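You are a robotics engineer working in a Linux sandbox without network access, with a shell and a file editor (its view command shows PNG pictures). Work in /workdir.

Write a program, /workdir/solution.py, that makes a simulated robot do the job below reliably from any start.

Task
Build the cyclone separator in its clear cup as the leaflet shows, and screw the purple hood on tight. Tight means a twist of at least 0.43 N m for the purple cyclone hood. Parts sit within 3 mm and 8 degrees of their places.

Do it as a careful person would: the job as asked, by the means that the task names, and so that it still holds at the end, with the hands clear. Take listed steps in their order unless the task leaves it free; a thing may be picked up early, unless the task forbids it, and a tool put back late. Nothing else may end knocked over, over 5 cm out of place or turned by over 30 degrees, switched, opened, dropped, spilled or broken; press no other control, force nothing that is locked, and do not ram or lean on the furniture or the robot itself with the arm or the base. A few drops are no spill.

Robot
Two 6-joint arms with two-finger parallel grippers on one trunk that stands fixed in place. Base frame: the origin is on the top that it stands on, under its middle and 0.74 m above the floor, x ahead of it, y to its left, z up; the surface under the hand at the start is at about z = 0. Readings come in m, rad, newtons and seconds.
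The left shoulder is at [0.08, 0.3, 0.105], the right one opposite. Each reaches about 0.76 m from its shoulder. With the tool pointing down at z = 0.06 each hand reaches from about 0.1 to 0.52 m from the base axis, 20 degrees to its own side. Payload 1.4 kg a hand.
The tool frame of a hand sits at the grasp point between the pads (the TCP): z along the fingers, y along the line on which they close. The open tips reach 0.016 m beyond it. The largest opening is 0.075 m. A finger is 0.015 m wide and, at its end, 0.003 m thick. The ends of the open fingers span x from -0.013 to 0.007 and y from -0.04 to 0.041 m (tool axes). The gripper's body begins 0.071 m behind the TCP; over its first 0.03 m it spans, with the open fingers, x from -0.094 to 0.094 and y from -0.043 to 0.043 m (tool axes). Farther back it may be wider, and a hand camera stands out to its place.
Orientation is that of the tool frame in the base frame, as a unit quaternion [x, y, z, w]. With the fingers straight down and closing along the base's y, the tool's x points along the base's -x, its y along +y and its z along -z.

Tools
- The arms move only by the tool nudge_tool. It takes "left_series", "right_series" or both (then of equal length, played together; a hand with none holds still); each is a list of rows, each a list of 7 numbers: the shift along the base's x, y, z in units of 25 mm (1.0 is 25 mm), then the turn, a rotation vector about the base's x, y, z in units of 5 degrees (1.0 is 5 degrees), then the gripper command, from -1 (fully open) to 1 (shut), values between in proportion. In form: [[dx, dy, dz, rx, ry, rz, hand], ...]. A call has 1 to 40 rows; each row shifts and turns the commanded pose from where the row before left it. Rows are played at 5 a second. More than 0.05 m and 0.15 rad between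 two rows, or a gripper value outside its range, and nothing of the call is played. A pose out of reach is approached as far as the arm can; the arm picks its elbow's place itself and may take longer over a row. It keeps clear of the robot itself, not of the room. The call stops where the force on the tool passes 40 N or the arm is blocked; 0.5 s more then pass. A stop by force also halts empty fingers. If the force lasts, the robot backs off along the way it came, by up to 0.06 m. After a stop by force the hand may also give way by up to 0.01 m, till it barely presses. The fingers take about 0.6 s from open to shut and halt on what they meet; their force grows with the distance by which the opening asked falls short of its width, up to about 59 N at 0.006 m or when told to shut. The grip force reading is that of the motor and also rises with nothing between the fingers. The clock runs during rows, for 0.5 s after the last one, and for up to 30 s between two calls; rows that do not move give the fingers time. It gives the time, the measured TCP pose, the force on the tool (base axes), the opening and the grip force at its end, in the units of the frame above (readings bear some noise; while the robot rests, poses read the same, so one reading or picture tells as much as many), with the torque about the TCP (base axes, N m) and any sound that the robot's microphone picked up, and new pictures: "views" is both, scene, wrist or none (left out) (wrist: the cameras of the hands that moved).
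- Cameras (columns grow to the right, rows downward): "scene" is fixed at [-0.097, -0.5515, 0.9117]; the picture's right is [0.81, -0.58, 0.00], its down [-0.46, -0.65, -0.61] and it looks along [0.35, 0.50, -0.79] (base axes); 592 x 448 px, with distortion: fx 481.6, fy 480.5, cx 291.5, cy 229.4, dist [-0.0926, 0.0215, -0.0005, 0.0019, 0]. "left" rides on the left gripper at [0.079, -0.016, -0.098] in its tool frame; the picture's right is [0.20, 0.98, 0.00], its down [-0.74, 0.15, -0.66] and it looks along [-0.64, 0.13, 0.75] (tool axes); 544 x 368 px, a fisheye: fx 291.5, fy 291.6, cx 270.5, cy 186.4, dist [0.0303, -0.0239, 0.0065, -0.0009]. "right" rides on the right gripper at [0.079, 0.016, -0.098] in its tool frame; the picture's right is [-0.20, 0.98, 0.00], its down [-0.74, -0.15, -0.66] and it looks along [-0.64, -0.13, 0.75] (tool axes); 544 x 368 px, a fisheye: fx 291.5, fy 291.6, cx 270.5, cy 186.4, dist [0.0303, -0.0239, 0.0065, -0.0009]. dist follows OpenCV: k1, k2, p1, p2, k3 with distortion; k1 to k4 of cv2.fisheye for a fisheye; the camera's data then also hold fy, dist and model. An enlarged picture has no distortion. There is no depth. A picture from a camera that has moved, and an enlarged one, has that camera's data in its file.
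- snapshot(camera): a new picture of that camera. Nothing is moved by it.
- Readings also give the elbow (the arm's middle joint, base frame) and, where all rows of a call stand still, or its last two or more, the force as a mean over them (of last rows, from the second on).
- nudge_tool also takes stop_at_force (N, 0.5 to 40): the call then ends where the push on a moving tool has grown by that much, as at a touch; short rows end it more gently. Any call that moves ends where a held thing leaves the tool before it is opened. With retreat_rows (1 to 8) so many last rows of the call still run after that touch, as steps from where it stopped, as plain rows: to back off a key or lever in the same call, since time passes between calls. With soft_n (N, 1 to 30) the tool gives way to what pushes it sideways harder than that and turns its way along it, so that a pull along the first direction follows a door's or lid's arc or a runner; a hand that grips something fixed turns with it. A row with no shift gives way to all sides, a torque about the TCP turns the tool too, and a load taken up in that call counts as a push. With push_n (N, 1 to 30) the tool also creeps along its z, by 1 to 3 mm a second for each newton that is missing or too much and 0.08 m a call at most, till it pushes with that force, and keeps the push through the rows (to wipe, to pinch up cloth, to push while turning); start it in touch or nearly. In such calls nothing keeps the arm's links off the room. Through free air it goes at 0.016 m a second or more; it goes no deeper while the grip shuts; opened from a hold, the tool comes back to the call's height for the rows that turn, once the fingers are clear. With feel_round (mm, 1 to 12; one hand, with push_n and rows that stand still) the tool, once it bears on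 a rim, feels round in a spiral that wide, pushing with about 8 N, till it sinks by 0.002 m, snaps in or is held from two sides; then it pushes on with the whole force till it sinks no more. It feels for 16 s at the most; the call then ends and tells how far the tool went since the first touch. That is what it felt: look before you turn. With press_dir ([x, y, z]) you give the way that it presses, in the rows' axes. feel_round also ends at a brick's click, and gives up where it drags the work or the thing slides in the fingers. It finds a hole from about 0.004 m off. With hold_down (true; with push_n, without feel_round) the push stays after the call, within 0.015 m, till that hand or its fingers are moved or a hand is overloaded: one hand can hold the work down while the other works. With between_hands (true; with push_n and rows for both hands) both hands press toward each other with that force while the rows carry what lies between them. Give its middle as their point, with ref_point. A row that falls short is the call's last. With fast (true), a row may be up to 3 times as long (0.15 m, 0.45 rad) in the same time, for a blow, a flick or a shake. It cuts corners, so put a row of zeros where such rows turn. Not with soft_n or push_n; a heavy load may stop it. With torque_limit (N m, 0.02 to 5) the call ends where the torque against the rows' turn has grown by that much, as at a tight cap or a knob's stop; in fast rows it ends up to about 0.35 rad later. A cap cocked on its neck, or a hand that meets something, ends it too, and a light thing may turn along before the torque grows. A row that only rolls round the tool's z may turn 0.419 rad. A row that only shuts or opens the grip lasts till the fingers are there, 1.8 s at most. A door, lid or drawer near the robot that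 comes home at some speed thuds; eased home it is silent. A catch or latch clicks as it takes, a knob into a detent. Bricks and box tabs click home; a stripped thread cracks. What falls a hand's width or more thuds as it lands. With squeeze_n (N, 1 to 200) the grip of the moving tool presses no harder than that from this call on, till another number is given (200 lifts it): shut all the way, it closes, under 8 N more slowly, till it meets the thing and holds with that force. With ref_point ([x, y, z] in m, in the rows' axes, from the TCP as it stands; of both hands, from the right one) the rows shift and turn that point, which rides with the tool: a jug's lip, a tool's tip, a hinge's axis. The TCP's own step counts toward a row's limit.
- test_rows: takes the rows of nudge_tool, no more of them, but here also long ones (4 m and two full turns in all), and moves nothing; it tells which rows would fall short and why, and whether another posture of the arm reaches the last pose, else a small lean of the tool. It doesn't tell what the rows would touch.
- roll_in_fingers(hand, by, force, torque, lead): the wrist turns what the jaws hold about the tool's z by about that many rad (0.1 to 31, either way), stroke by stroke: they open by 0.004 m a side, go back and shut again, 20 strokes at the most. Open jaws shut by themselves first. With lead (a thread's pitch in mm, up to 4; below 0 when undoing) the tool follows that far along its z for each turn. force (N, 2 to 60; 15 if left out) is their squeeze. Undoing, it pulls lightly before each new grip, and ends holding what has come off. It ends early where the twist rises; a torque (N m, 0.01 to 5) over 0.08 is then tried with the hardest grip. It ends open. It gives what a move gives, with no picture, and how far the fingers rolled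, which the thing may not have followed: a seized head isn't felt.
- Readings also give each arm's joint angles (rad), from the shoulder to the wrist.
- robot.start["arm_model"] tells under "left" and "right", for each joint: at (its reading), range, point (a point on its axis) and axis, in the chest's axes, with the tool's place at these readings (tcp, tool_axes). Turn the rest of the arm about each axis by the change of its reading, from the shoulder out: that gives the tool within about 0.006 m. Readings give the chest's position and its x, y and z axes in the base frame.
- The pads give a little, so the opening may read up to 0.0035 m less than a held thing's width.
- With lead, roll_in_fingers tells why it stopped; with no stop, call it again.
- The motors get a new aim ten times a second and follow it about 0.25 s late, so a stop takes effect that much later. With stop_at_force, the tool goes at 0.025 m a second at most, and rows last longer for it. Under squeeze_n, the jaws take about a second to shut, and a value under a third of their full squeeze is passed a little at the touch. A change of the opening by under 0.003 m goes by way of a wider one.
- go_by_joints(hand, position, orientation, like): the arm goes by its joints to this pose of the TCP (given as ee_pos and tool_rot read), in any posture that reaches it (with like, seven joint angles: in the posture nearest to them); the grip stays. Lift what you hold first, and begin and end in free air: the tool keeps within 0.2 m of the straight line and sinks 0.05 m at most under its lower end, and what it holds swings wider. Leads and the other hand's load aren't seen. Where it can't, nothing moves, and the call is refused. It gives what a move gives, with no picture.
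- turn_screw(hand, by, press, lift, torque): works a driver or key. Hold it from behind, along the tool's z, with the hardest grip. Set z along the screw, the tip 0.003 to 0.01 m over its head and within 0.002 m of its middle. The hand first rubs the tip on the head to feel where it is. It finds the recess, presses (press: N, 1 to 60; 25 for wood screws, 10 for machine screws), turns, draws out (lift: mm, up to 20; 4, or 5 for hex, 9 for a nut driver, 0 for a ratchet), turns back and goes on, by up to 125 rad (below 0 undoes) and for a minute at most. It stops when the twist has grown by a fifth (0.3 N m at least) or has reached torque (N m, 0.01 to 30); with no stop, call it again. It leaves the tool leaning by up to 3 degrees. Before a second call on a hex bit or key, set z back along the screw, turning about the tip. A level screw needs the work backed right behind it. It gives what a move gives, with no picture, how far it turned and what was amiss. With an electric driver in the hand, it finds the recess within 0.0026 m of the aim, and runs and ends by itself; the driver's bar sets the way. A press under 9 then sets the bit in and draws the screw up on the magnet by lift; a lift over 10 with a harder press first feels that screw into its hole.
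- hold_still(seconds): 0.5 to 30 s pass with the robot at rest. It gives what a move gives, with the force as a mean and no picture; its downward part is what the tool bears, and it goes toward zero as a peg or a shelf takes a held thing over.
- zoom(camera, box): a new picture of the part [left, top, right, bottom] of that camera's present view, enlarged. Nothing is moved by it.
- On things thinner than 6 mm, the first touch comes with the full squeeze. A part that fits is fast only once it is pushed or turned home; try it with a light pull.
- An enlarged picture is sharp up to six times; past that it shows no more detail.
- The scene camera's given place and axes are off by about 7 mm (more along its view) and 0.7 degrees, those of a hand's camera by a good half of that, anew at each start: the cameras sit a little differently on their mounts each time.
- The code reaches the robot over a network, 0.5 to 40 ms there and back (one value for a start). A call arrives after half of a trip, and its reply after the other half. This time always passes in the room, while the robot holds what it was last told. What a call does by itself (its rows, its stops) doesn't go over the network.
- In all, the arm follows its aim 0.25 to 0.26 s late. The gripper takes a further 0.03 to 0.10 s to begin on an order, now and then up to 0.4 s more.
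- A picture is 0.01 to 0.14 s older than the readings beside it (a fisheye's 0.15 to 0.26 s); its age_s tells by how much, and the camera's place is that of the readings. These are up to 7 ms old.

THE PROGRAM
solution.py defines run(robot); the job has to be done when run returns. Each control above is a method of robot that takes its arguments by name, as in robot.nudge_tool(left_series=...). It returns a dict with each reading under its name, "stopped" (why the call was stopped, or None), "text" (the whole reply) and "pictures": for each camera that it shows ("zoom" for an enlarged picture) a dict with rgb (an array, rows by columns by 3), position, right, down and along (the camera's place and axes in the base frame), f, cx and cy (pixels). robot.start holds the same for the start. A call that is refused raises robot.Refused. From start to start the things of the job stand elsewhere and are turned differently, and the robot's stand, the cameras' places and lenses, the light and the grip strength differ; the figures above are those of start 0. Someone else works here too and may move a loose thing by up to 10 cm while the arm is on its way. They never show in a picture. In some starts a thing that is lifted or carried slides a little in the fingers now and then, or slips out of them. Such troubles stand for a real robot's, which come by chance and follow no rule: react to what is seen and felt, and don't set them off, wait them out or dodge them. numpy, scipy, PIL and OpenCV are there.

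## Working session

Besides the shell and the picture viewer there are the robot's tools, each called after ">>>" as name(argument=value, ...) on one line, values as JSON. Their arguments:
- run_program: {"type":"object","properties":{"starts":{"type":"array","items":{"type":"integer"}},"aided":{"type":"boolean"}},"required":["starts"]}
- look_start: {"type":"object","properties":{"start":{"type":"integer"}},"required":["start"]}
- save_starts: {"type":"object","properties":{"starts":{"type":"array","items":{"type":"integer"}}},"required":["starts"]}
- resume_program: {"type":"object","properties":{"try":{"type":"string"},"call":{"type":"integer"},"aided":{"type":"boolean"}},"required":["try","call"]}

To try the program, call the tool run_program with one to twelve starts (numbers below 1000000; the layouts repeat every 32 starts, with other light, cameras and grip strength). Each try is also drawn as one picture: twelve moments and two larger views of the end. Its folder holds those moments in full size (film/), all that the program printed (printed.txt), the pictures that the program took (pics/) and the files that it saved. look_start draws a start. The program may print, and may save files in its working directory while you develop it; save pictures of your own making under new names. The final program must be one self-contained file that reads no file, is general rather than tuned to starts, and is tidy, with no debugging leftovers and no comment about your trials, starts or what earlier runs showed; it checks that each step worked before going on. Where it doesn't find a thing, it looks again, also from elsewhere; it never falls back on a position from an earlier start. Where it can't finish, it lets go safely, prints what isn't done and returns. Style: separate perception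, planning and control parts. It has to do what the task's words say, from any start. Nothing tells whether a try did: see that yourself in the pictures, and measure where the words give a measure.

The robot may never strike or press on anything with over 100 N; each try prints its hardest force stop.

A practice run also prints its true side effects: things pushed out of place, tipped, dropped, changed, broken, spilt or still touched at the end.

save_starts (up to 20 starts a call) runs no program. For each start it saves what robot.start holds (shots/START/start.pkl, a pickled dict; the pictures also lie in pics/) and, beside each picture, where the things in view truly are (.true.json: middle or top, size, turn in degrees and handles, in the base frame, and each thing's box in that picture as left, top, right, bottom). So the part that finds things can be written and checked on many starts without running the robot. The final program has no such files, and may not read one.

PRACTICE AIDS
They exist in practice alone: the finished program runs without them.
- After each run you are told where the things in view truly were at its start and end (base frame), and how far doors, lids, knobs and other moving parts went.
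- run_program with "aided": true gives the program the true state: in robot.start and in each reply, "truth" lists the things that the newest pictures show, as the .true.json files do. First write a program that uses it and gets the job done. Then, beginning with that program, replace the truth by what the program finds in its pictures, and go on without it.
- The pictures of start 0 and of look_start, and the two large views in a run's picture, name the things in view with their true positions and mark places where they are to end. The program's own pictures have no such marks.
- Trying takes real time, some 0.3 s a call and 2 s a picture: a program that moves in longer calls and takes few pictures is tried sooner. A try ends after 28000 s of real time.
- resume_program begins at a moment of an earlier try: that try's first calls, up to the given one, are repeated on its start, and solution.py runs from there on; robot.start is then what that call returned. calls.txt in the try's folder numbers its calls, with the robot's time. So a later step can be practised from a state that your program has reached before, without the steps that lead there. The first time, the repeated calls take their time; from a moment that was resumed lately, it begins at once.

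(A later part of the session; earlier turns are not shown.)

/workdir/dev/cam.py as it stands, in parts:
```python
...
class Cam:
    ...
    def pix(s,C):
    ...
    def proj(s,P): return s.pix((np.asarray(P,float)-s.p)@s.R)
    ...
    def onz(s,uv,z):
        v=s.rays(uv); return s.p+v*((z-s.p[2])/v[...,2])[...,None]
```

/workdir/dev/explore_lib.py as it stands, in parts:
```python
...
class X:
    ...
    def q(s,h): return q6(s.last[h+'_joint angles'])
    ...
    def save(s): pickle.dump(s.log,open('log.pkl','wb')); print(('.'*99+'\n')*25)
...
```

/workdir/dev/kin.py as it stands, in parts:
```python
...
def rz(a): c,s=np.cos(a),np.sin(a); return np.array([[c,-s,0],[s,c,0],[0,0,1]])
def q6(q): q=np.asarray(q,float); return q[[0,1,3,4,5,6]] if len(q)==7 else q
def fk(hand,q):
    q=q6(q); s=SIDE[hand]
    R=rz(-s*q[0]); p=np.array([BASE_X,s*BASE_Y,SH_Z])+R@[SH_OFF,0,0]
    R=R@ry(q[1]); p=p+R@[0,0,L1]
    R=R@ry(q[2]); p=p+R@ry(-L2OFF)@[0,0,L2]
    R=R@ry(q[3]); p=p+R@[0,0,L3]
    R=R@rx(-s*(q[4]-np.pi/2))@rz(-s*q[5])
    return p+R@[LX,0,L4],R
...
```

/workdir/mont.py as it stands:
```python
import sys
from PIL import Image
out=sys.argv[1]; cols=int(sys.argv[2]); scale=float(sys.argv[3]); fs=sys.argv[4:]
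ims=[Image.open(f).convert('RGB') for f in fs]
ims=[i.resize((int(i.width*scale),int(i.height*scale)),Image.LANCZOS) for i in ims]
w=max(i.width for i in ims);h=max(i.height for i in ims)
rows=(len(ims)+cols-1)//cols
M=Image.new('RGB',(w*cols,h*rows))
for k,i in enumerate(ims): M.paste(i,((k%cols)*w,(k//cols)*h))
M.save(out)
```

View /tmp/m.png

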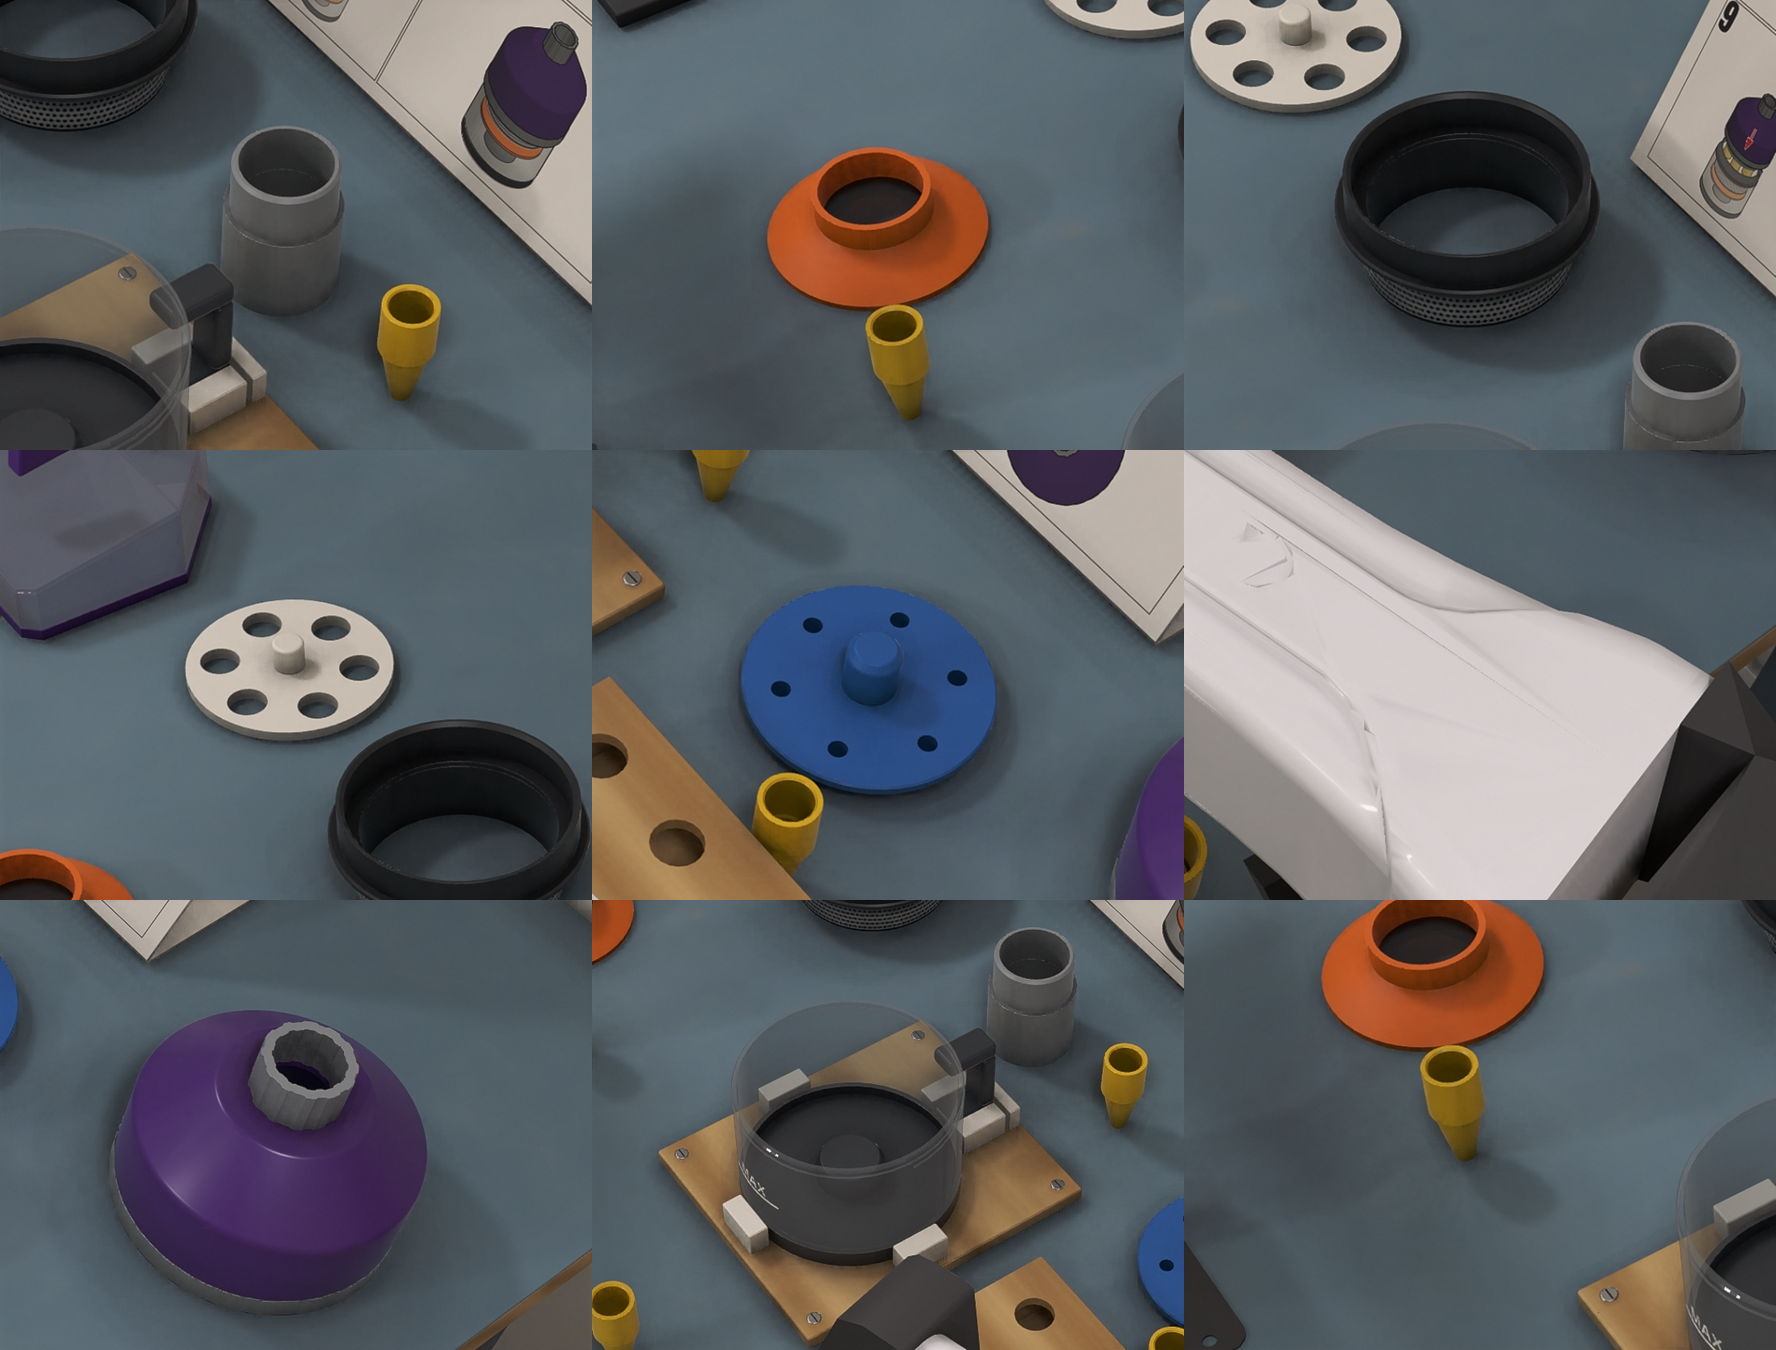

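```bash
cd /workdir; cat > /tmp/base.py <<'EOF'
import pickle,numpy as np,cv2
exec(open('/workdir/dev/kin.py').read()); exec(open('/workdir/dev/cam.py').read())
from scipy.optimize import least_squares
np.set_printoptions(precision=4,suppress=True,linewidth=160)
EOF
cat > /tmp/t.py <<'EOF'
exec(open('/tmp/base.py').read())
L=pickle.load(open('/workdir/runs/006_start0/log.pkl','rb'))
obs=[(1,(285,166),(.443,.103,.067)),(1,(411,305),(.445,.02,.054)),(2,(281,187),(.258,.349,.028)),(2,(302,324),(.217,.243,.054)),(4,(288,191),(.455,.441,.02)),(11,(284,200),(.427,-.1,.036)),(11,(198,347),(.346,-.145,.054)),(13,(307,157),(.489,-.269,.106)),(3,(283,170),(.442,.268,.05))]
def cam(i,x):
    c=Cam(L[i]['pic']); c.R=Rot.from_rotvec(x[:3]).as_matrix()@c.R; c.p=c.p+x[3:]; return c
f=lambda x: np.concatenate([cam(i,x).proj(P)-uv for i,uv,P in obs]+[x[:3]/0.01,x[3:]/0.007])
x=least_squares(f,np.zeros(6)).x; print(x,f(x)); np.save('/tmp/sc0.npy',x)
c=cam(15,x)
for n,uv,z in [('screwNL',(89,254),.009),('screwNR',(222,418),.009),('screwFL',(326,135),.009),('screwFR',(466,284),.009),('cNL',(67,251),.009),('cNR',(217,441),.009),('cFL',(328,120),.009),('cFR',(488,289),.009),('cFRb',(488,301),0),('rim',(256,188),.089),('rimL',(140,190),.089),('boss',(258,256),.025)]:
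    print(n,c.onz(uv,z))
im=cv2.resize(L[15]['pic']['rgb'][90:450,50:510],None,fx=3,fy=3,interpolation=cv2.INTER_CUBIC); cv2.imwrite('/tmp/m.png',im[...,::-1])
EOF
python3 /tmp/t.py; python3 mont.py /tmp/m2.png 3 1 /tmp/l1[789].png /tmp/l2[0-2].png  /tmp/l5[0-2].png
```

```text
[-0.0096 -0.0101  0.0089  0.005   0.0014 -0.0087] [ 1.2377 -2.8115 -0.4711  0.0364 -2.3656  0.6048  2.3355 -0.0094 -0.0139  0.813  -0.5293 -2.7652 -0.2229  1.1204 -0.0356  2.1663  0.0118  1.2535 -0.9646
 -1.0104  0.8865  0.7209  0.1945 -1.2396]
screwNL [0.2233 0.1331 0.009 ]
screwNR [ 0.2239 -0.003   0.009 ]
screwFL [0.384  0.1332 0.009 ]
screwFR [ 0.3846 -0.0028  0.009 ]
cNL [0.2142 0.1419 0.009 ]
cNR [ 0.2138 -0.0138  0.009 ]
cFL [0.3918 0.1425 0.009 ]
cFR [ 0.3925 -0.0125  0.009 ]
cFRb [ 0.3922 -0.0139 -0.    ]
rim [0.2898 0.0616 0.089 ]
rimL [0.2391 0.0944 0.089 ]
boss [0.2934 0.0675 0.025 ]
```

View /tmp/m.png

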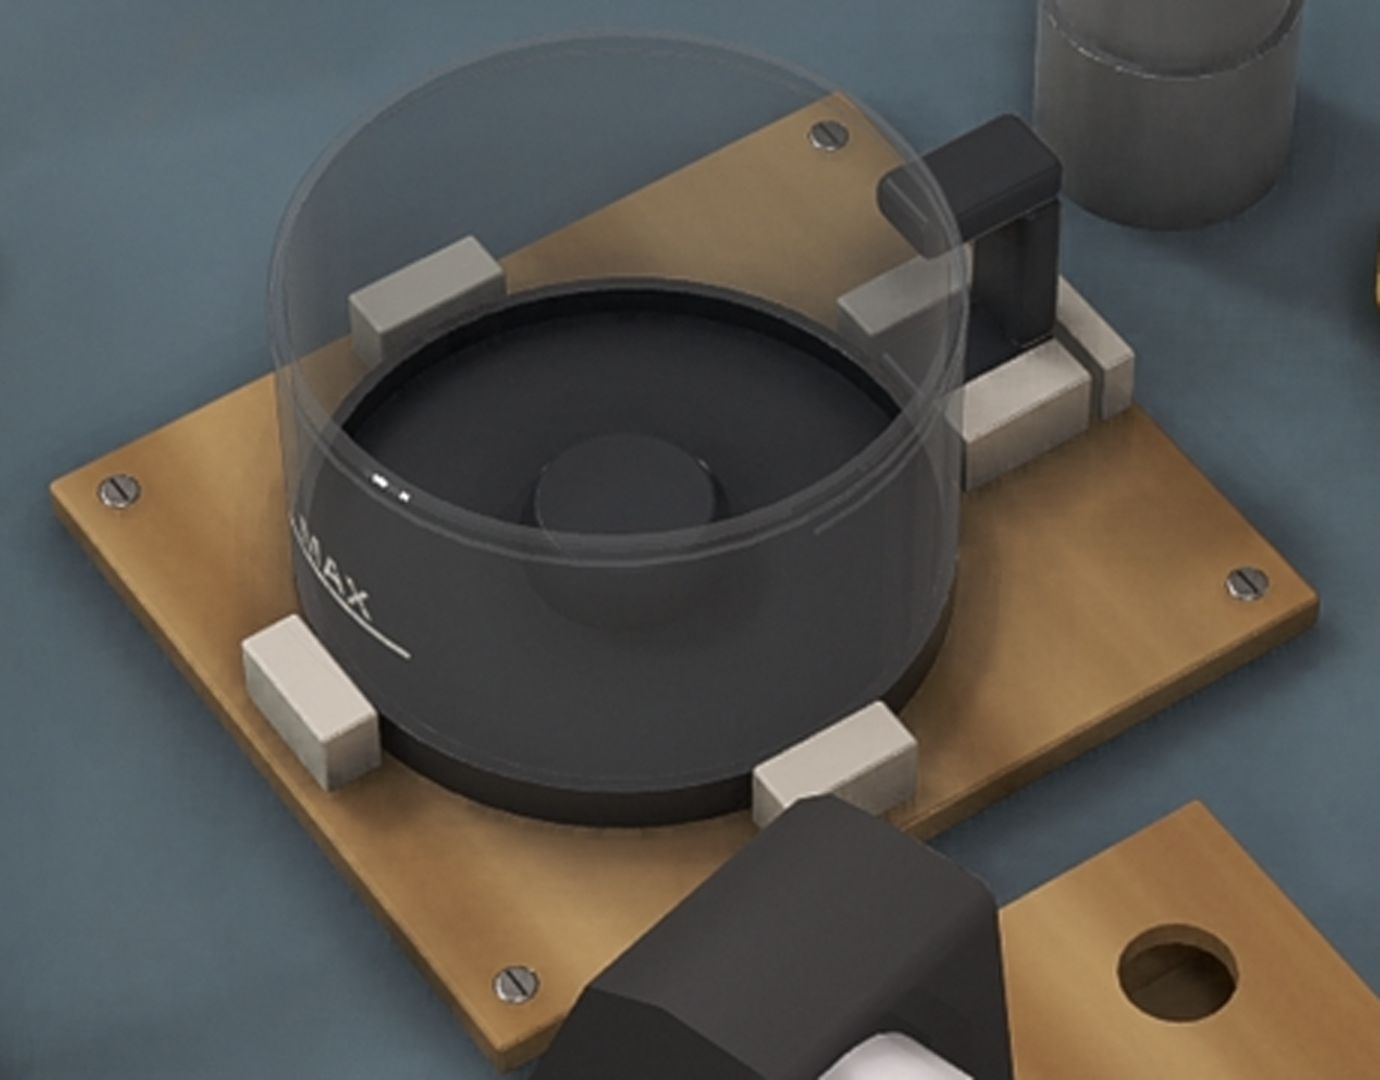

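```bash
cd /workdir
cat > dev/geo.py <<'EOF'
MM=0.001
def pose(R=None,p=(0,0,0)):
    T=np.eye(4); T[:3,3]=p
    if R is not None: T[:3,:3]=R
    return T
def inv(T): return pose(T[:3,:3].T,-T[:3,:3].T@T[:3,3])
def apply(T,P): return np.asarray(P)@T[:3,:3].T+T[:3,3]
def rotm(v): return cv2.Rodrigues(np.asarray(v,float))[0]
def rotv(R): return Rot.from_matrix(R).as_rotvec()
def twist(d,c):
    """shift d[:3], turn d[3:] about the point c"""
    R=rotm(d[3:]); return pose(R,c+d[:3]-R@c)

class Shape:
    """profile: (r,z[,flag]) in mm; flag 0 = no crease there. holes: (x,y,r,z0,z1). rings: extra circles (x,y,r,z)."""
    def __init__(s,profile=(),holes=(),boxes=(),rings=(),lines=(),clear=False):
        s.profile=np.array([v[:2] for v in profile],float).reshape(-1,2)*MM
        s.holes=np.array(holes,float).reshape(-1,5)*MM
        s.boxes=np.array(boxes,float).reshape(-1,3,2)*MM
        rings=list(rings)+[(0,0,v[0],v[1]) for v in profile if v[0]>0 and len(v)==2]+[(h[0],h[1],h[2],h[4]) for h in holes]
        s.rings=np.array(rings,float).reshape(-1,4)*MM
        L=[np.array(l,float)*MM for l in lines]
        for b in s.boxes:
            for ax in range(3):
                for i in (0,1):
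                    for j in (0,1):
                        e=np.zeros((2,3)); e[:,ax]=b[ax]; e[:,(ax+1)%3]=b[(ax+1)%3,i]; e[:,(ax+2)%3]=b[(ax+2)%3,j]
                        if e[:,2].max()>b[2,0]: L.append(e)
        s.lines=np.array(L).reshape(-1,2,3)
    def edges(s,eye,step,ref=None):
        """points, tangents, curve ids"""
        P,D,I=[],[],[]; k=0; cnt=[]
        def num(length,lo):
            n=ref[len(cnt)] if ref is not None else max(lo,int(length/step)); cnt.append(n); return n
        for x,y,r,z in s.rings:
            n=num(2*np.pi*r,10); a=(np.arange(n)+.5)*2*np.pi/n
            P.append(np.c_[x+r*np.cos(a),y+r*np.sin(a),np.full(n,z)]); D.append(np.c_[-np.sin(a),np.cos(a),np.zeros(n)]); I.append(np.full(n,k)); k+=1
        L=list(s.lines); rho=np.hypot(eye[0],eye[1]); az=np.arctan2(eye[1],eye[0]); ok=[True]*len(L)
        for (r0,z0),(r1,z1) in zip(s.profile[:-1],s.profile[1:]):
            if z1-z0>0.0035:
                c=(r0+(r1-r0)/(z1-z0)*(eye[2]-z0))/rho
                for sg in (-1,1):
                    a=az+sg*np.arccos(np.clip(c,-1,1)); u=np.array([np.cos(a),np.sin(a)])
                    L.append(np.array([[*(u*r0),z0],[*(u*r1),z1]])); ok.append(abs(c)<0.95)
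        for (a,b),o in zip(L,ok):
            l=np.linalg.norm(b-a); n=num(l*o,int(o)); t=(np.arange(n)+.5)/max(n,1)
            P.append(a+t[:,None]*(b-a)); D.append(np.tile((b-a)/l,(n,1))); I.append(np.full(n,k)); k+=1
        return np.vstack(P),np.vstack(D),np.concatenate(I),cnt
    def blocks(s,P,eye,eps=0.0004):
        d=eye-P; far=np.linalg.norm(d,axis=1); d=d/far[:,None]; d[np.abs(d)<1e-9]=1e-9
        hit=np.zeros(len(P),bool)
        def solid(t):
            Q=P+t[:,None]*d; m=(t>eps)&(t<far)
            for x,y,r,_,_ in s.holes: m&=np.hypot(Q[:,0]-x,Q[:,1]-y)>r
            return m,Q
        for (r0,z0),(r1,z1) in zip(s.profile[:-1],s.profile[1:]):
            if abs(z1-z0)<1e-6:
                m,Q=solid((z0-P[:,2])/d[:,2]); r=np.hypot(Q[:,0],Q[:,1]); hit|=m&(r>=min(r0,r1))&(r<=max(r0,r1))
            else:
                k=(r1-r0)/(z1-z0); r=r0+k*(P[:,2]-z0)-0.00005*np.sign(z1-z0)
                A=d[:,0]**2+d[:,1]**2-(k*d[:,2])**2; B=P[:,0]*d[:,0]+P[:,1]*d[:,1]-r*k*d[:,2]; C=P[:,0]**2+P[:,1]**2-r*r
                disc=B*B-A*C; root=np.sqrt(np.maximum(disc,0))
                for sg in (-1,1):
                    t=(-B+sg*root)/A; z=P[:,2]+t*d[:,2]
                    hit|=(disc>0)&(t>eps)&(t<far)&(z>=min(z0,z1))&(z<=max(z0,z1))
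        for b in s.boxes:
            t0=(b[:,0]+5e-5-P)/d; t1=(b[:,1]-5e-5-P)/d
            a=np.minimum(t0,t1).max(1); e=np.maximum(t0,t1).min(1); hit|=(e>a)&(e>eps)&(a<far)
        return hit

class View(Cam):
    def prep(s):
        s.T=pose(s.R,s.p); s.f32=cv2.GaussianBlur(s.rgb.astype(np.float32),(0,0),0.7); s.mask=None; return s
    def setT(s,T): s.T=T; s.R=T[:3,:3]; s.p=T[:3,3]
    def sample(s,uv): return cv2.remap(s.f32,uv[...,0].astype(np.float32),uv[...,1].astype(np.float32),cv2.INTER_CUBIC,borderMode=cv2.BORDER_REPLICATE)

def visible(view,bodies,k,px=5,occl=None):
    shape,T=bodies[k]; eye=apply(inv(T),view.p)
    step=max(px*np.linalg.norm(eye)/view.fx,0.001)
    P,D,I,cnt=shape.edges(eye,step); W=apply(T,P); uv=view.proj(W); h,w=view.rgb.shape[:2]
    m=(uv[:,0]>3)&(uv[:,0]<w-4)&(uv[:,1]>3)&(uv[:,1]<h-4)&((W-view.p)@view.R[:,2]>0.01)
    if view.mask is not None: m[m]=~view.mask[uv[m,1].astype(int),uv[m,0].astype(int)]
    for sh,To in bodies:
        if m.any(): Ti=inv(To); m[m]=~sh.blocks(apply(Ti,W[m]),apply(Ti,view.p))
    idx=np.flatnonzero(m); t=view.proj(W[m]+D[m]@T[:3,:3].T*1e-4)-uv[m]; t/=np.linalg.norm(t,axis=1,keepdims=True)+1e-12
    return dict(P=P[m],I=I[m],idx=idx,cnt=cnt,eye=eye,step=step,uv=uv[m],n=np.c_[-t[:,1],t[:,0]])

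def search(view,uv,n,w,K=4):
    """candidate edge offsets along the normals and their strengths"""
    if len(uv)==0: return np.zeros((0,K)),np.zeros((0,K))
    o=np.arange(-w-2,w+3.); t=np.c_[n[:,1],-n[:,0]]
    c=sum(view.sample(uv[:,None]+n[:,None]*o[None,:,None]+t[:,None]*a) for a in (-1.2,0,1.2))/3
    g=np.linalg.norm(c[:,2:]-c[:,:-2],axis=2); level=c[:,1:-1].mean(2)
    a,b,e=g[:,:-2],g[:,1:-1],g[:,2:]
    peak=(b>a)&(b>=e); off=o[2:-2]+0.5*(a-e)/np.minimum(a-2*b+e,-1e-6)
    st=b/(level[:,1:-1]+40); st=np.where(peak&(st>0.025),st**2/(st**2+0.08**2),0)
    j=np.argsort(-st,axis=1)[:,:K]
    return np.take_along_axis(off,j,1),np.take_along_axis(st,j,1)

def assign(r,off,st,sig):
    e=off-r[:,None]; w=st*np.exp(-0.5*(e/sig)**2); tot=w.sum(1)
    return (w*e).sum(1)/(tot+1e-12),tot/(tot+0.15)*np.minimum(1,(w*st).sum(1)/(tot+1e-12)*1.5)

def jac(view,W,n,c):
    uv=view.proj(W); g=np.stack([((view.proj(W+1e-5*e)-uv)*n).sum(1) for e in np.eye(3)],1)/1e-5
    return np.c_[g,np.cross(W-c,g)]

def draw(view,bodies,scale=2,px=5):
    im=cv2.resize(view.rgb,None,fx=scale,fy=scale,interpolation=cv2.INTER_CUBIC).copy()
    for k in range(len(bodies)):
        for u,v in visible(view,bodies,k,px)['uv']: cv2.circle(im,(int(((u+.5)*scale-.5)*16),int(((v+.5)*scale-.5)*16)),12,(0,255,0),-1,cv2.LINE_AA,4)
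    return im
EOF
cat > dev/shapes0.py <<'EOF'
def six(R): return [(R*np.cos(a),R*np.sin(a)) for a in np.arange(6)*np.pi/3]
PAR=dict(
 tube=dict(R=25.5,zs=47,R2=23.5,Ri=20.5),
 skirt=dict(R=50,z0=2,Rn=27.5,zn=17,Ri=24.5),
 shroud=dict(Rm=52,zf0=28,zf1=32,Rf=60.5,Ru=57,Ri=53.5,zl=32,Rl=49),
 deck=dict(R=52,t=4,Rh=35,rh=10,rk=8,a=0),
 cone=dict(R=11.7,Ri=9.5,zs=30,Rs=9.5,r0=4.5),
 disc=dict(R=50,z0=10,z1=14,Rh=35,rh=4,rp=11,a=0),
 cartridge=dict(R=27,Ri=11.5,z0=3,z1=27),
 hood=dict(R0=65,z0=10,R=63.5,z1=50,R2=28,z2=80,Rn=18,Ri=14),
 jig=dict(x0=-78,x1=102,y=78,t=9,sx0=-68,sx1=92,sy=68,sr=4,bh=25,b0=62,b1=74,bl=15,hx0=64,hx1=92,hy0=9,hy1=21,ex0=95,ex1=102,ey=15,Rc=61,zc=19),
 stand=dict(x=50,y=75,h=40,hx=25,hy=50,r=10),
)
def build(name,q):
    g=type('g',(),q)
    if name=='tube': return Shape([(g.Ri,0,0),(g.R,0),(g.R,g.zs),(g.R2,g.zs,0),(g.R2,67),(g.Ri,67),(g.Ri,0,0)])
    if name=='skirt': return Shape([(g.R,0),(g.R,g.z0,0),(g.Rn,g.zn),(g.Rn,28),(g.Ri,28),(g.Ri,g.zn),(g.R,0,0)])
    if name=='shroud': return Shape([(g.Rl,0),(g.Rm,0),(g.Rm,g.zf0,0),(g.Rf,g.zf0),(g.Rf,g.zf1),(g.Ru,g.zf1,0),(g.Ru,50),(g.Ri,50),(g.Ri,g.zl,0),(g.Rl,g.zl),(g.Rl,0,0)])
    if name=='deck': return Shape([(0,0),(g.R,0),(g.R,g.t),(g.rk,g.t),(g.rk,20),(0,20)],holes=[(x,y,g.rh,0,g.t) for x,y in six(g.Rh)])
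    if name=='cone': return Shape([(0,0),(g.r0,0),(g.Rs,g.zs,0),(g.R,g.zs),(g.R,54),(g.Ri,54),(g.Ri,g.zs,0),(0,g.zs)])
    if name=='disc': return Shape([(0,g.z0),(g.R,g.z0),(g.R,g.z1),(g.rp,g.z1),(g.rp,36),(0,36)],holes=[(x,y,g.rh,0,g.z1) for x,y in six(g.Rh)])
    if name=='cartridge': return Shape([(g.Ri,0,0),(g.R,0),(g.R,30),(g.Ri,30),(g.Ri,0,0)])
    if name=='hood': return Shape([(0,0),(g.R0,0),(g.R0,g.z0,0),(g.R,g.z0),(g.R,g.z1),(g.R2,g.z2,0),(g.Rn,g.z2),(g.Rn,106),(g.Ri,106),(g.Ri,g.z2,0),(0,g.z2)])
    if name=='jig':
        z=(g.t,g.bh)
        return Shape([(0,g.t),(g.Rc,g.t),(g.Rc,g.zc),(0,g.zc)],boxes=[((g.x0,g.x1),(-g.y,g.y),(0,g.t)),((-g.b1,-g.b0),(-g.bl,g.bl),z),((-g.bl,g.bl),(g.b0,g.b1),z),((-g.bl,g.bl),(-g.b1,-g.b0),z),
            ((g.hx0,g.hx1),(g.hy0,g.hy1),z),((g.hx0,g.hx1),(-g.hy1,-g.hy0),z),((g.ex0,g.ex1),(-g.ey,g.ey),z)],
            rings=[(x,y,g.sr,g.t+.5) for x in (g.sx0,g.sx1) for y in (-g.sy,g.sy)])
    if name=='stand': return Shape(boxes=[((-g.x,g.x),(-g.y,g.y),(g.h-5,g.h))],rings=[(x,y,g.r,g.h) for x in (-g.hx,g.hx) for y in (-g.hy,0,g.hy)])
def world(truth,par=PAR,shapes=None):
    shapes=shapes or {n:build(n,q) for n,q in par.items()}; B=[];N=[]
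    for t in truth:
        n=t['name'].split()[-1]; x,y,_=t['centre']; yaw=np.radians(t['yaw'])
        if n=='cup': n='jig'; x-=0.016; yaw=0
        if n=='stand': yaw+=np.pi/2
        if n in shapes: B.append((shapes[n],pose(rz(yaw),(x,y,0)))); N.append(n)
    return B,N
EOF
cat >> /tmp/base.py <<'EOF'
exec(open('/workdir/dev/geo.py').read()); exec(open('/workdir/dev/shapes0.py').read())
def tile(ims,cols,path='/tmp/m.png'):
    h=max(i.shape[0] for i in ims); w=max(i.shape[1] for i in ims); M=np.zeros((h*((len(ims)+cols-1)//cols),w*cols,3),np.uint8)
    for k,i in enumerate(ims): M[k//cols*h:k//cols*h+i.shape[0],k%cols*w:k%cols*w+i.shape[1]]=i
    cv2.imwrite(path,M[...,::-1])
EOF
cat > /tmp/t.py <<'EOF'
exec(open('/tmp/base.py').read())
L=pickle.load(open('/workdir/runs/006_start0/log.pkl','rb')); x=np.load('/tmp/sc0.npy')
truth=pickle.load(open('/workdir/shots/0/start.pkl','rb')).get('truth') or __import__('json').load(open('/workdir/shots/0/pics/000_scene.true.json'))['things']
B,N=world(truth); ims=[]
for i in [1,3,11,13,15,14]:
    v=View(L[i]['pic']).prep(); v.setT(pose(rotm(x[:3])@v.R,v.p+x[3:])); ims.append(draw(v,B,1))
for i in [17,19,50]:
    v=View(L[i]['pic']).prep(); ims.append(draw(v,B,1))
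tile(ims,3)
EOF
python3 /tmp/t.py
```

```text
(no output)
```

View /tmp/m.png

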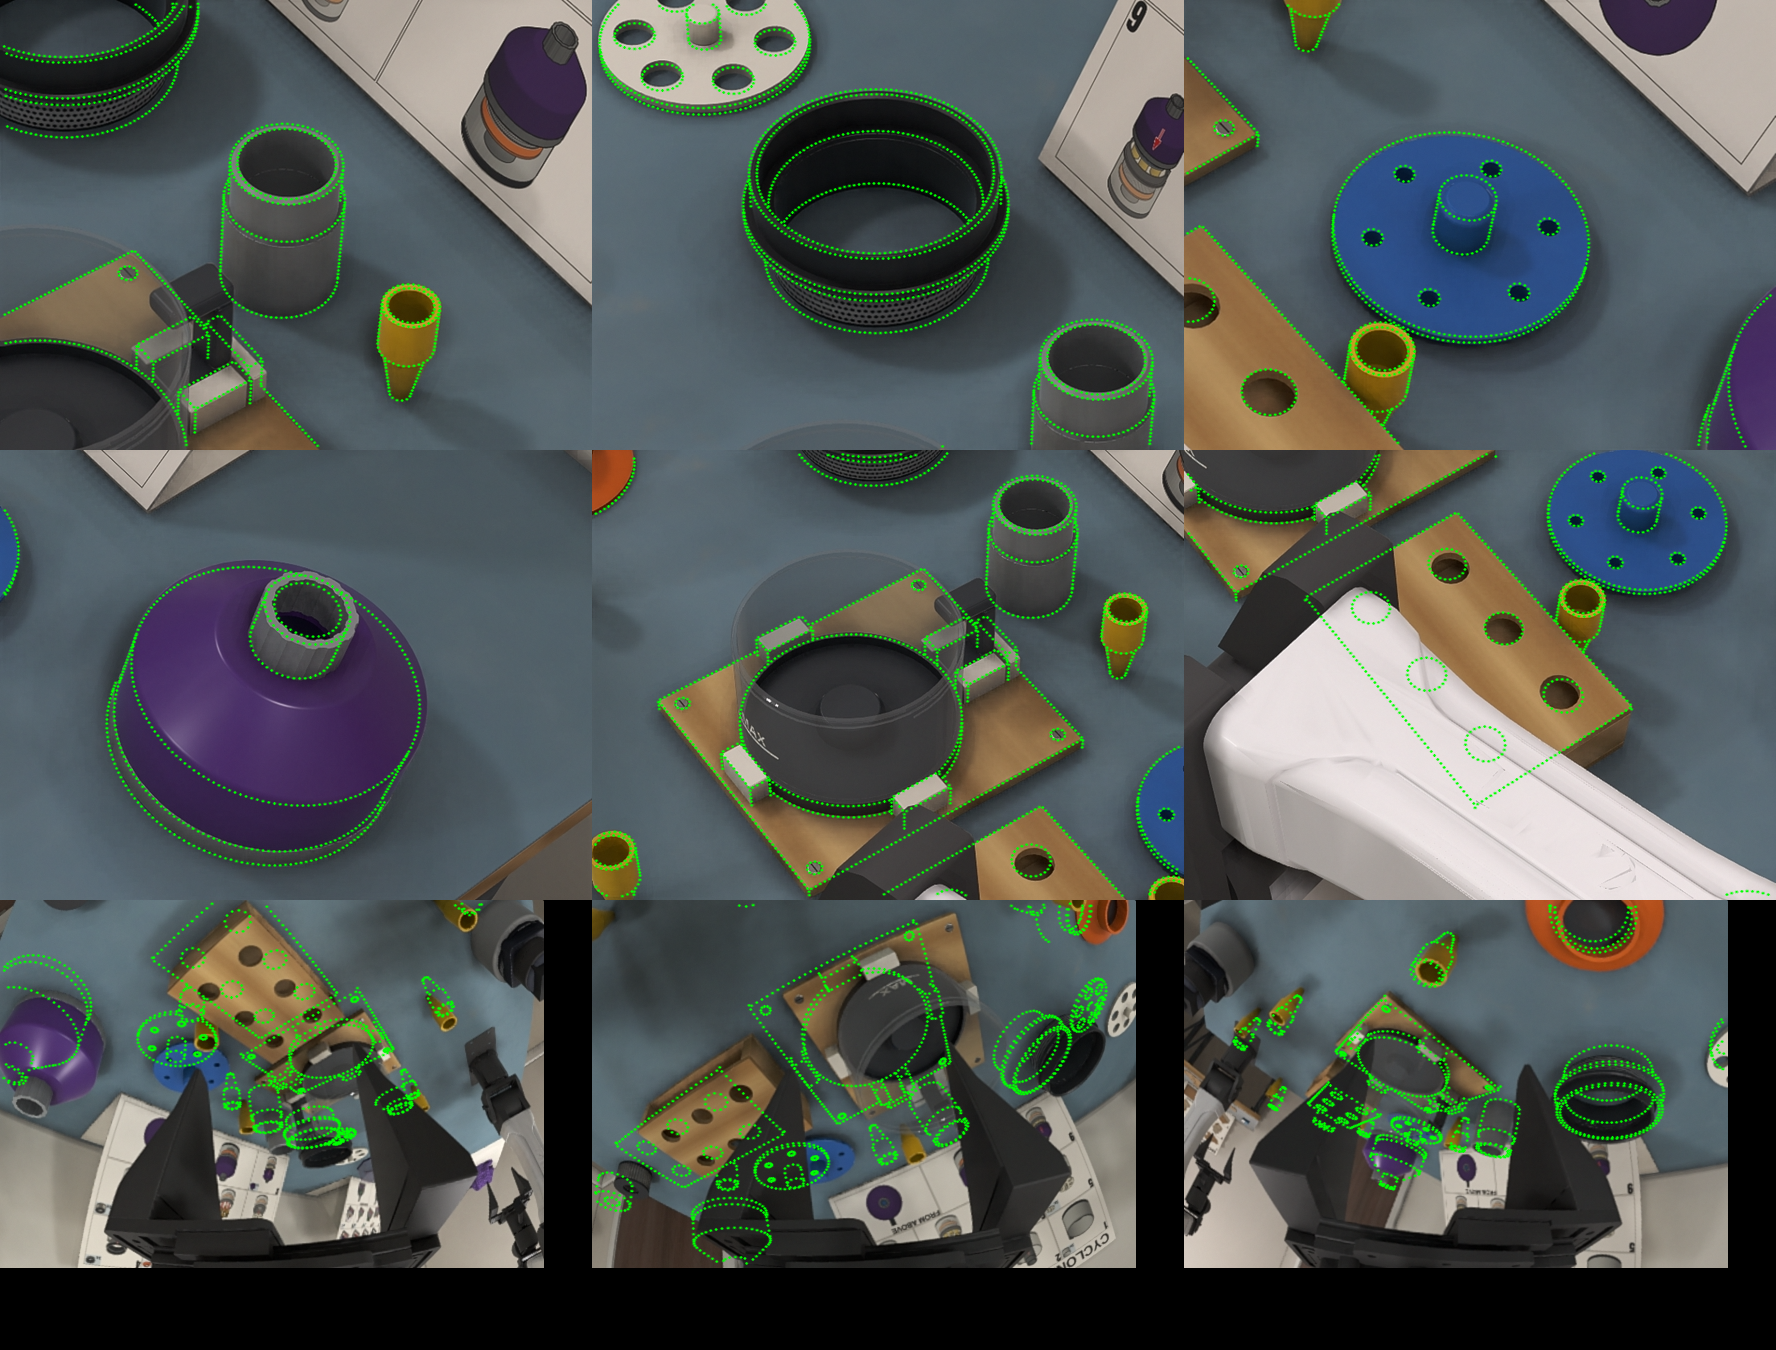

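```bash
cd /workdir; cat >> dev/geo.py <<'EOF'

def edge_maps(view,reach):
    g=cv2.GaussianBlur(view.f32,(0,0),0.8); gx=cv2.Sobel(g,cv2.CV_32F,1,0)/4; gy=cv2.Sobel(g,cv2.CV_32F,0,1)/4
    lev=g.mean(2)+40; xx,xy,yy=(gx*gx).sum(2),(gx*gy).sum(2),(gy*gy).sum(2)
    mag=(xx+yy)/lev**2; mag=mag/(mag+0.08**2); ang=0.5*np.arctan2(2*xy,xx-yy)
    k=cv2.getStructuringElement(cv2.MORPH_ELLIPSE,(2*reach+1,2*reach+1)); M=[]
    for b in range(12):
        m=cv2.GaussianBlur(cv2.dilate(mag*np.cos(ang-b*np.pi/12)**12,k),(0,0),reach*0.7)
        m=m-cv2.blur(m,(31,31))*0.7
        if view.mask is not None: m[view.mask]=0
        m[[0,-1]]=0; m[:,[0,-1]]=0; M.append(m)
    return np.array(M)
def lookup(M,uv,n):
    b=np.round(np.arctan2(n[:,1],n[:,0])/(np.pi/12)).astype(int)%12
    return M[b,np.clip(uv[...,1]+.5,0,M.shape[1]-1).astype(int),np.clip(uv[...,0]+.5,0,M.shape[2]-1).astype(int)]
def gather(view,bodies,px):
    S=[visible(view,bodies,k,px) for k in range(len(bodies))]
    return np.vstack([apply(b[1],s['P']) for b,s in zip(bodies,S)]),np.vstack([s['uv'] for s in S]),np.vstack([s['n'] for s in S])
def coarse_cam(view,bodies,span=9,roll=6):
    W,uv,n=gather(view,bodies,10); M=edge_maps(view,3); C=(W-view.p)@view.R; best=(-1,None)
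    a=np.radians(np.arange(-span,span+.1,0.75))
    for r in np.radians(np.arange(-roll,roll+.1,1.5)):
        Rs=Rot.from_rotvec([(i,j,r) for i in a for j in a]).as_matrix()
        sc=lookup(M,view.pix(C@Rs),n).mean(1); k=sc.argmax()
        if sc[k]>best[0]: best=(sc[k],Rs[k])
    view.setT(view.T@pose(best[1])); return best[0]
def fit_cam(view,bodies,widths=(12,6,3),sig=(0.02,0.05)):
    T0=view.T.copy()
    for w in widths:
        W,uv,n=gather(view,bodies,4); off,st=search(view,uv,n,w); c=view.p.copy()
        for s in np.geomspace(w/2,max(w/5,0.6),5):
            r=((view.proj(W)-uv)*n).sum(1); e,wt=assign(r,off,st,s); J=-jac(view,W,n,view.p)
            H=(J*wt[:,None]).T@J/s**2+np.diag([sig[0]**-2]*3+[sig[1]**-2]*3)
            d=np.linalg.solve(H,J.T@(wt*e)/s**2); view.setT(twist(d,view.p)@view.T)
    return wt.mean(),np.sqrt((wt*e*e).sum()/wt.sum()),len(wt),H
EOF
cat > /tmp/t.py <<'EOF'
exec(open('/tmp/base.py').read())
import json
L=pickle.load(open('/workdir/runs/006_start0/log.pkl','rb'))
truth=json.load(open('/workdir/shots/0/pics/000_scene.true.json'))['things']
B,N=world(truth); out={}; masks={}
for h in ['right','left']:
    A=np.array([l['pic']['rgb'] for l in L if l['cam']==h]).astype(float).mean(3)
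    m=(np.percentile(A,85,axis=0)<75).astype(np.uint8); m=cv2.morphologyEx(m,cv2.MORPH_CLOSE,np.ones((15,15)))
    m[230:]|=(np.percentile(A,50,axis=0)<85)[230:]; masks[h]=cv2.dilate(m,np.ones((9,9)))>0
    D=np.eye(4)
    for i,l in enumerate(L):
        if l['cam']!=h: continue
        v=View(l['pic']).prep(); v.mask=masks[h]; Tn=v.T.copy()
        sc=coarse_cam(v,B); q=fit_cam(v,B,(20,12,6,3)); out[i]=(v.T,q)
        d=inv(Tn)@v.T; Rt=fk(h,l['read'][h+'_joint angles'])[1]
        print(i,h,'%.2f %.2f %.2f %d'%(sc,*q[:3]),'dp',np.round((v.p-Tn[:3,3])*1000,1),'rot(tool)',np.round(np.degrees(Rt.T@rotv(v.R@Tn[:3,:3].T)),1),np.round(q6(l['read'][h+'_joint angles']),2))
pickle.dump((out,masks),open('/tmp/cams.pkl','wb'))
EOF
time python3 /tmp/t.py
```

```text
17 right 0.34 0.67 0.56 1081 dp [  0.3 -13.    2.1] rot(tool) [-1.7  4.1  3.3] [ 0.5  -0.22  1.76  1.36  1.33 -0.59]
18 right 0.27 0.68 0.54 974 dp [  7.8 -21.    0.1] rot(tool) [-0.9  4.6  1.8] [ 1.18 -0.14  1.8   1.08  1.64 -0.38]
19 right 0.33 0.63 0.64 1164 dp [ 6.2 -8.6 -7. ] rot(tool) [5.2 0.8 1.6] [1.02 0.15 1.63 1.03 1.53 1.2 ]
20 right 0.33 0.68 0.54 990 dp [  7.  -19.1   0.9] rot(tool) [0.8 5.  2.4] [ 1.17  0.15  1.55  1.13  1.52 -0.1 ]
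21 right 0.35 0.63 0.56 993 dp [  0.7 -13.2  -1.9] rot(tool) [-3.1  3.6  2.6] [ 0.55 -0.23  1.98  1.    1.41 -0.86]
22 right 0.33 0.66 0.58 1065 dp [  6.2 -14.8   4.5] rot(tool) [1.4 4.5 2. ] [1.06 0.08 1.53 1.43 1.59 0.09]
23 right 0.37 0.64 0.56 1269 dp [  5.3 -15.9  -0.3] rot(tool) [2.8 3.5 0.9] [1.1  0.29 1.37 1.3  1.8  0.44]
24 right 0.28 0.63 0.61 1194 dp [ -0.4 -13.1   1.7] rot(tool) [-1.7  4.3  3.8] [ 0.6   0.26  1.47  1.09  1.14 -0.62]
25 right 0.23 0.64 0.59 985 dp [  4.1 -17.2  -0.9] rot(tool) [-3.7  2.9  4.1] [ 0.65  0.28  1.43  1.21  1.15 -1.15]
26 right 0.26 0.69 0.53 1039 dp [  7.1 -20.4  -1.8] rot(tool) [-1.3  4.7  1.9] [ 1.1  -0.28  1.97  0.98  1.6  -0.46]
27 right 0.35 0.67 0.56 887 dp [  6.8 -18.9  -0.4] rot(tool) [-2.2  4.   1.8] [ 0.98 -0.51  1.99  1.31  1.59 -0.62]
28 right 0.32 0.67 0.55 1184 dp [  5.5 -14.   -1.1] rot(tool) [-4.6  1.1  3.3] [ 0.55 -0.02  1.63  1.45  1.23 -1.57]
29 right 0.35 0.65 0.58 964 dp [  2.5 -12.8  -3.6] rot(tool) [-4.3  1.8  2.7] [ 0.45 -0.16  1.8   1.16  1.4  -1.32]
30 right 0.36 0.67 0.53 1042 dp [  7.3 -18.7   1.6] rot(tool) [0.3 4.7 1.2] [ 1.16 -0.06  1.75  1.18  1.73 -0.15]
31 right 0.34 0.63 0.56 1263 dp [  2.8 -11.8  -5.9] rot(tool) [4.1 1.8 0.5] [1.02 0.04 1.72 1.1  1.82 0.92]
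32 right 0.38 0.67 0.58 1151 dp [  8.  -16.9   2.2] rot(tool) [1.9 4.5 1. ] [1.25 0.38 1.3  1.33 1.79 0.13]
33 right 0.34 0.59 0.65 1137 dp [ 5.2 -5.  -2.5] rot(tool) [4.8 1.5 2.5] [0.84 0.41 1.24 1.29 1.43 1.03]
34 right 0.39 0.64 0.61 1203 dp [  6.2 -11.4   0.1] rot(tool) [3.8 3.4 2.6] [1.02 0.34 1.37 1.23 1.48 0.6 ]
35 right 0.30 0.67 0.57 1062 dp [  1.7 -13.    4.7] rot(tool) [-0.2  5.   2.8] [ 0.79  0.45  1.03  1.4   1.38 -0.26]
36 right 0.27 0.67 0.56 902 dp [  3.2 -14.4   1.9] rot(tool) [-3.   3.5  3.3] [ 0.58 -0.2   1.9   1.3   1.23 -0.89]
37 right 0.31 0.67 0.54 1154 dp [  3.5 -13.4   5.5] rot(tool) [-2.3  3.9  2.7] [ 0.64  0.28  1.36  1.4   1.44 -0.76]
38 right 0.25 0.68 0.53 1019 dp [  2.3 -15.6   3.7] rot(tool) [-1.4  4.3  4.2] [ 0.68  0.18  1.52  1.25  1.09 -0.6 ]
39 right 0.29 0.65 0.57 925 dp [  3.4 -14.4  -2.7] rot(tool) [-4.1  3.   3.2] [ 0.63  0.11  1.57  1.11  1.27 -1.11]
40 right 0.23 0.66 0.60 914 dp [  6.7 -14.8   3.2] rot(tool) [-4.   2.7  2.5] [ 0.69  0.47  1.16  1.44  1.49 -1.17]
41 right 0.36 0.65 0.56 1017 dp [  5.2 -16.1   2. ] rot(tool) [-3.1  3.7  1.5] [ 0.76 -0.07  1.58  1.35  1.67 -0.78]
42 right 0.37 0.66 0.55 1149 dp [  1.4 -10.4   5.2] rot(tool) [0.6 4.6 3.2] [ 0.69  0.32  1.19  1.44  1.25 -0.1 ]
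43 right 0.22 0.64 0.58 841 dp [  8.  -18.5  -2.8] rot(tool) [-4.3  3.   3. ] [ 0.81  0.25  1.51  1.02  1.37 -1.12]
44 right 0.36 0.68 0.55 889 dp [  6.1 -13.8  -3.3] rot(tool) [-4.8  1.4  2.6] [ 0.65  0.22  1.3   1.38  1.41 -1.42]
45 left 0.40 0.64 0.61 1204 dp [-5.   5.9  2. ] rot(tool) [ 1.   0.9 -2.8] [ 0.74 -0.35  1.87  1.42  1.53 -0.51]
46 left 0.41 0.59 0.63 1304 dp [-2.7  2.6  6.3] rot(tool) [ 1.4  1.1 -2.7] [ 0.28  0.19  1.51  1.36  1.32 -0.15]
47 left 0.46 0.62 0.62 1591 dp [-2.8  1.5  1.3] rot(tool) [-1.   1.7 -2.1] [1.11 0.23 1.44 1.35 1.93 1.03]
48 left 0.40 0.62 0.62 1349 dp [-7.3  3.7  4.2] rot(tool) [ 0.8 -0.2 -2.9] [ 0.13  0.09  1.58  1.34  1.24 -1.08]
49 left 0.38 0.62 0.59 1302 dp [-5.6  5.1  3.4] rot(tool) [ 1.   1.2 -2.7] [ 0.69 -0.04  1.69  1.24  1.55 -0.31]
50 left 0.41 0.61 0.62 1252 dp [-3.7  1.9  2.9] rot(tool) [ 1.1 -0.5 -2.8] [-0.05 -0.25  1.97  1.44  1.18 -1.07]
51 left 0.38 0.68 0.53 961 dp [-4.   8.4  1.6] rot(tool) [ 1.3  0.3 -2.8] [ 0.74 -0.09  1.74  1.26  1.52 -1.1 ]
52 left 0.39 0.65 0.60 1205 dp [-3.9  4.6  0.4] rot(tool) [ 1.2  0.2 -2.6] [ 0.42 -0.61  2.14  1.35  1.35 -0.86]
53 left 0.49 0.63 0.59 1037 dp [3.5 1.7 6.3] rot(tool) [-0.5  1.2 -2.9] [0.73 0.26 1.4  1.44 1.14 0.92]
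54 left 0.47 0.67 0.58 1186 dp [-8.4  1.6 -0.5] rot(tool) [ 1.5 -0.4 -2.7] [ 0.14 -0.22  1.69  1.46  1.41 -0.63]
55 left 0.38 0.68 0.54 945 dp [-1.8  8.7  2.4] rot(tool) [ 1.4  0.2 -2.9] [ 0.8   0.02  1.68  1.32  1.58 -1.15]
56 left 0.41 0.62 0.62 1365 dp [-6.5  4.9  1.7] rot(tool) [ 1.   1.  -2.3] [ 0.6  -0.22  1.86  1.1   1.47 -0.56]
57 left 0.43 0.63 0.57 1139 dp [-7.2  4.9  2.3] rot(tool) [ 0.7  0.3 -3. ] [ 0.55 -0.11  1.76  1.39  1.32 -0.89]
58 left 0.38 0.64 0.59 1270 dp [-4.6  6.2  1.6] rot(tool) [ 0.5  1.8 -2.3] [ 1.08 -0.01  1.74  1.17  1.8   0.  ]
59 left 0.45 0.63 0.63 1367 dp [-0.   0.6  4.2] rot(tool) [-0.9  1.7 -2.5] [0.88 0.53 1.04 1.45 1.57 1.  ]
60 left 0.40 0.62 0.61 1188 dp [-5.1  5.   3.4] rot(tool) [ 0.9  1.1 -2.6] [ 0.77  0.02  1.68  1.32  1.5  -0.55]
61 left 0.42 0.60 0.60 1245 dp [-0.7  2.   6.4] rot(tool) [ 0.   1.8 -2.5] [0.62 0.44 1.23 1.39 1.5  0.81]
62 left 0.39 0.60 0.63 1217 dp [-1.5  6.3  5.1] rot(tool) [ 1.1  1.5 -2.9] [ 0.71  0.22  1.46  1.28  1.42 -0.43]
63 left 0.42 0.60 0.60 1101 dp [1.5 0.9 7.5] rot(tool) [ 0.3  1.5 -2.8] [0.46 0.12 1.66 1.36 1.3  0.76]
64 left 0.43 0.64 0.58 1259 dp [-5.9  4.3  3.2] rot(tool) [ 0.8  0.8 -2.9] [ 0.5  -0.2   1.73  1.37  1.29 -0.24]
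65 left 0.39 0.60 0.61 1245 dp [-0.2  1.9  7.7] rot(tool) [ 0.9  1.5 -2.7] [0.34 0.31 1.37 1.44 1.28 0.44]
66 left 0.42 0.64 0.64 1297 dp [-2.9  2.8  4. ] rot(tool) [ 0.3  1.6 -2.8] [0.95 0.1  1.57 1.45 1.63 0.38]
67 left 0.41 0.66 0.58 1087 dp [-2.5  5.9  3.7] rot(tool) [ 0.7  1.6 -2.9] [ 0.99  0.04  1.61  1.36  1.5  -0.2 ]
68 left 0.46 0.63 0.62 1489 dp [-5.   2.8  3.8] rot(tool) [ 0.4  1.8 -2.1] [0.84 0.   1.54 1.41 1.7  0.48]
69 left 0.43 0.64 0.63 1230 dp [-3.7  2.9  2.6] rot(tool) [ 0.6  1.6 -2.6] [1.01 0.17 1.55 1.44 1.91 0.26]
70 left 0.42 0.66 0.58 1259 dp [-5.5  5.1  2.6] rot(tool) [ 0.3  1.6 -2.3] [ 0.9  -0.07  1.7   1.21  1.61  0.14]
71 left 0.41 0.64 0.58 1055 dp [-5.3  4.7  0.5] rot(tool) [ 0.8 -0.2 -2.8] [ 0.37 -0.25  1.95  1.35  1.13 -1.02]
72 left 0.42 0.67 0.57 978 dp [-4.3  7.4  0.2] rot(tool) [ 1.   0.2 -2.8] [ 0.72 -0.3   1.83  1.46  1.48 -1.16]
real	0m31.741s
user	0m30.987s
sys	0m0.895s
```

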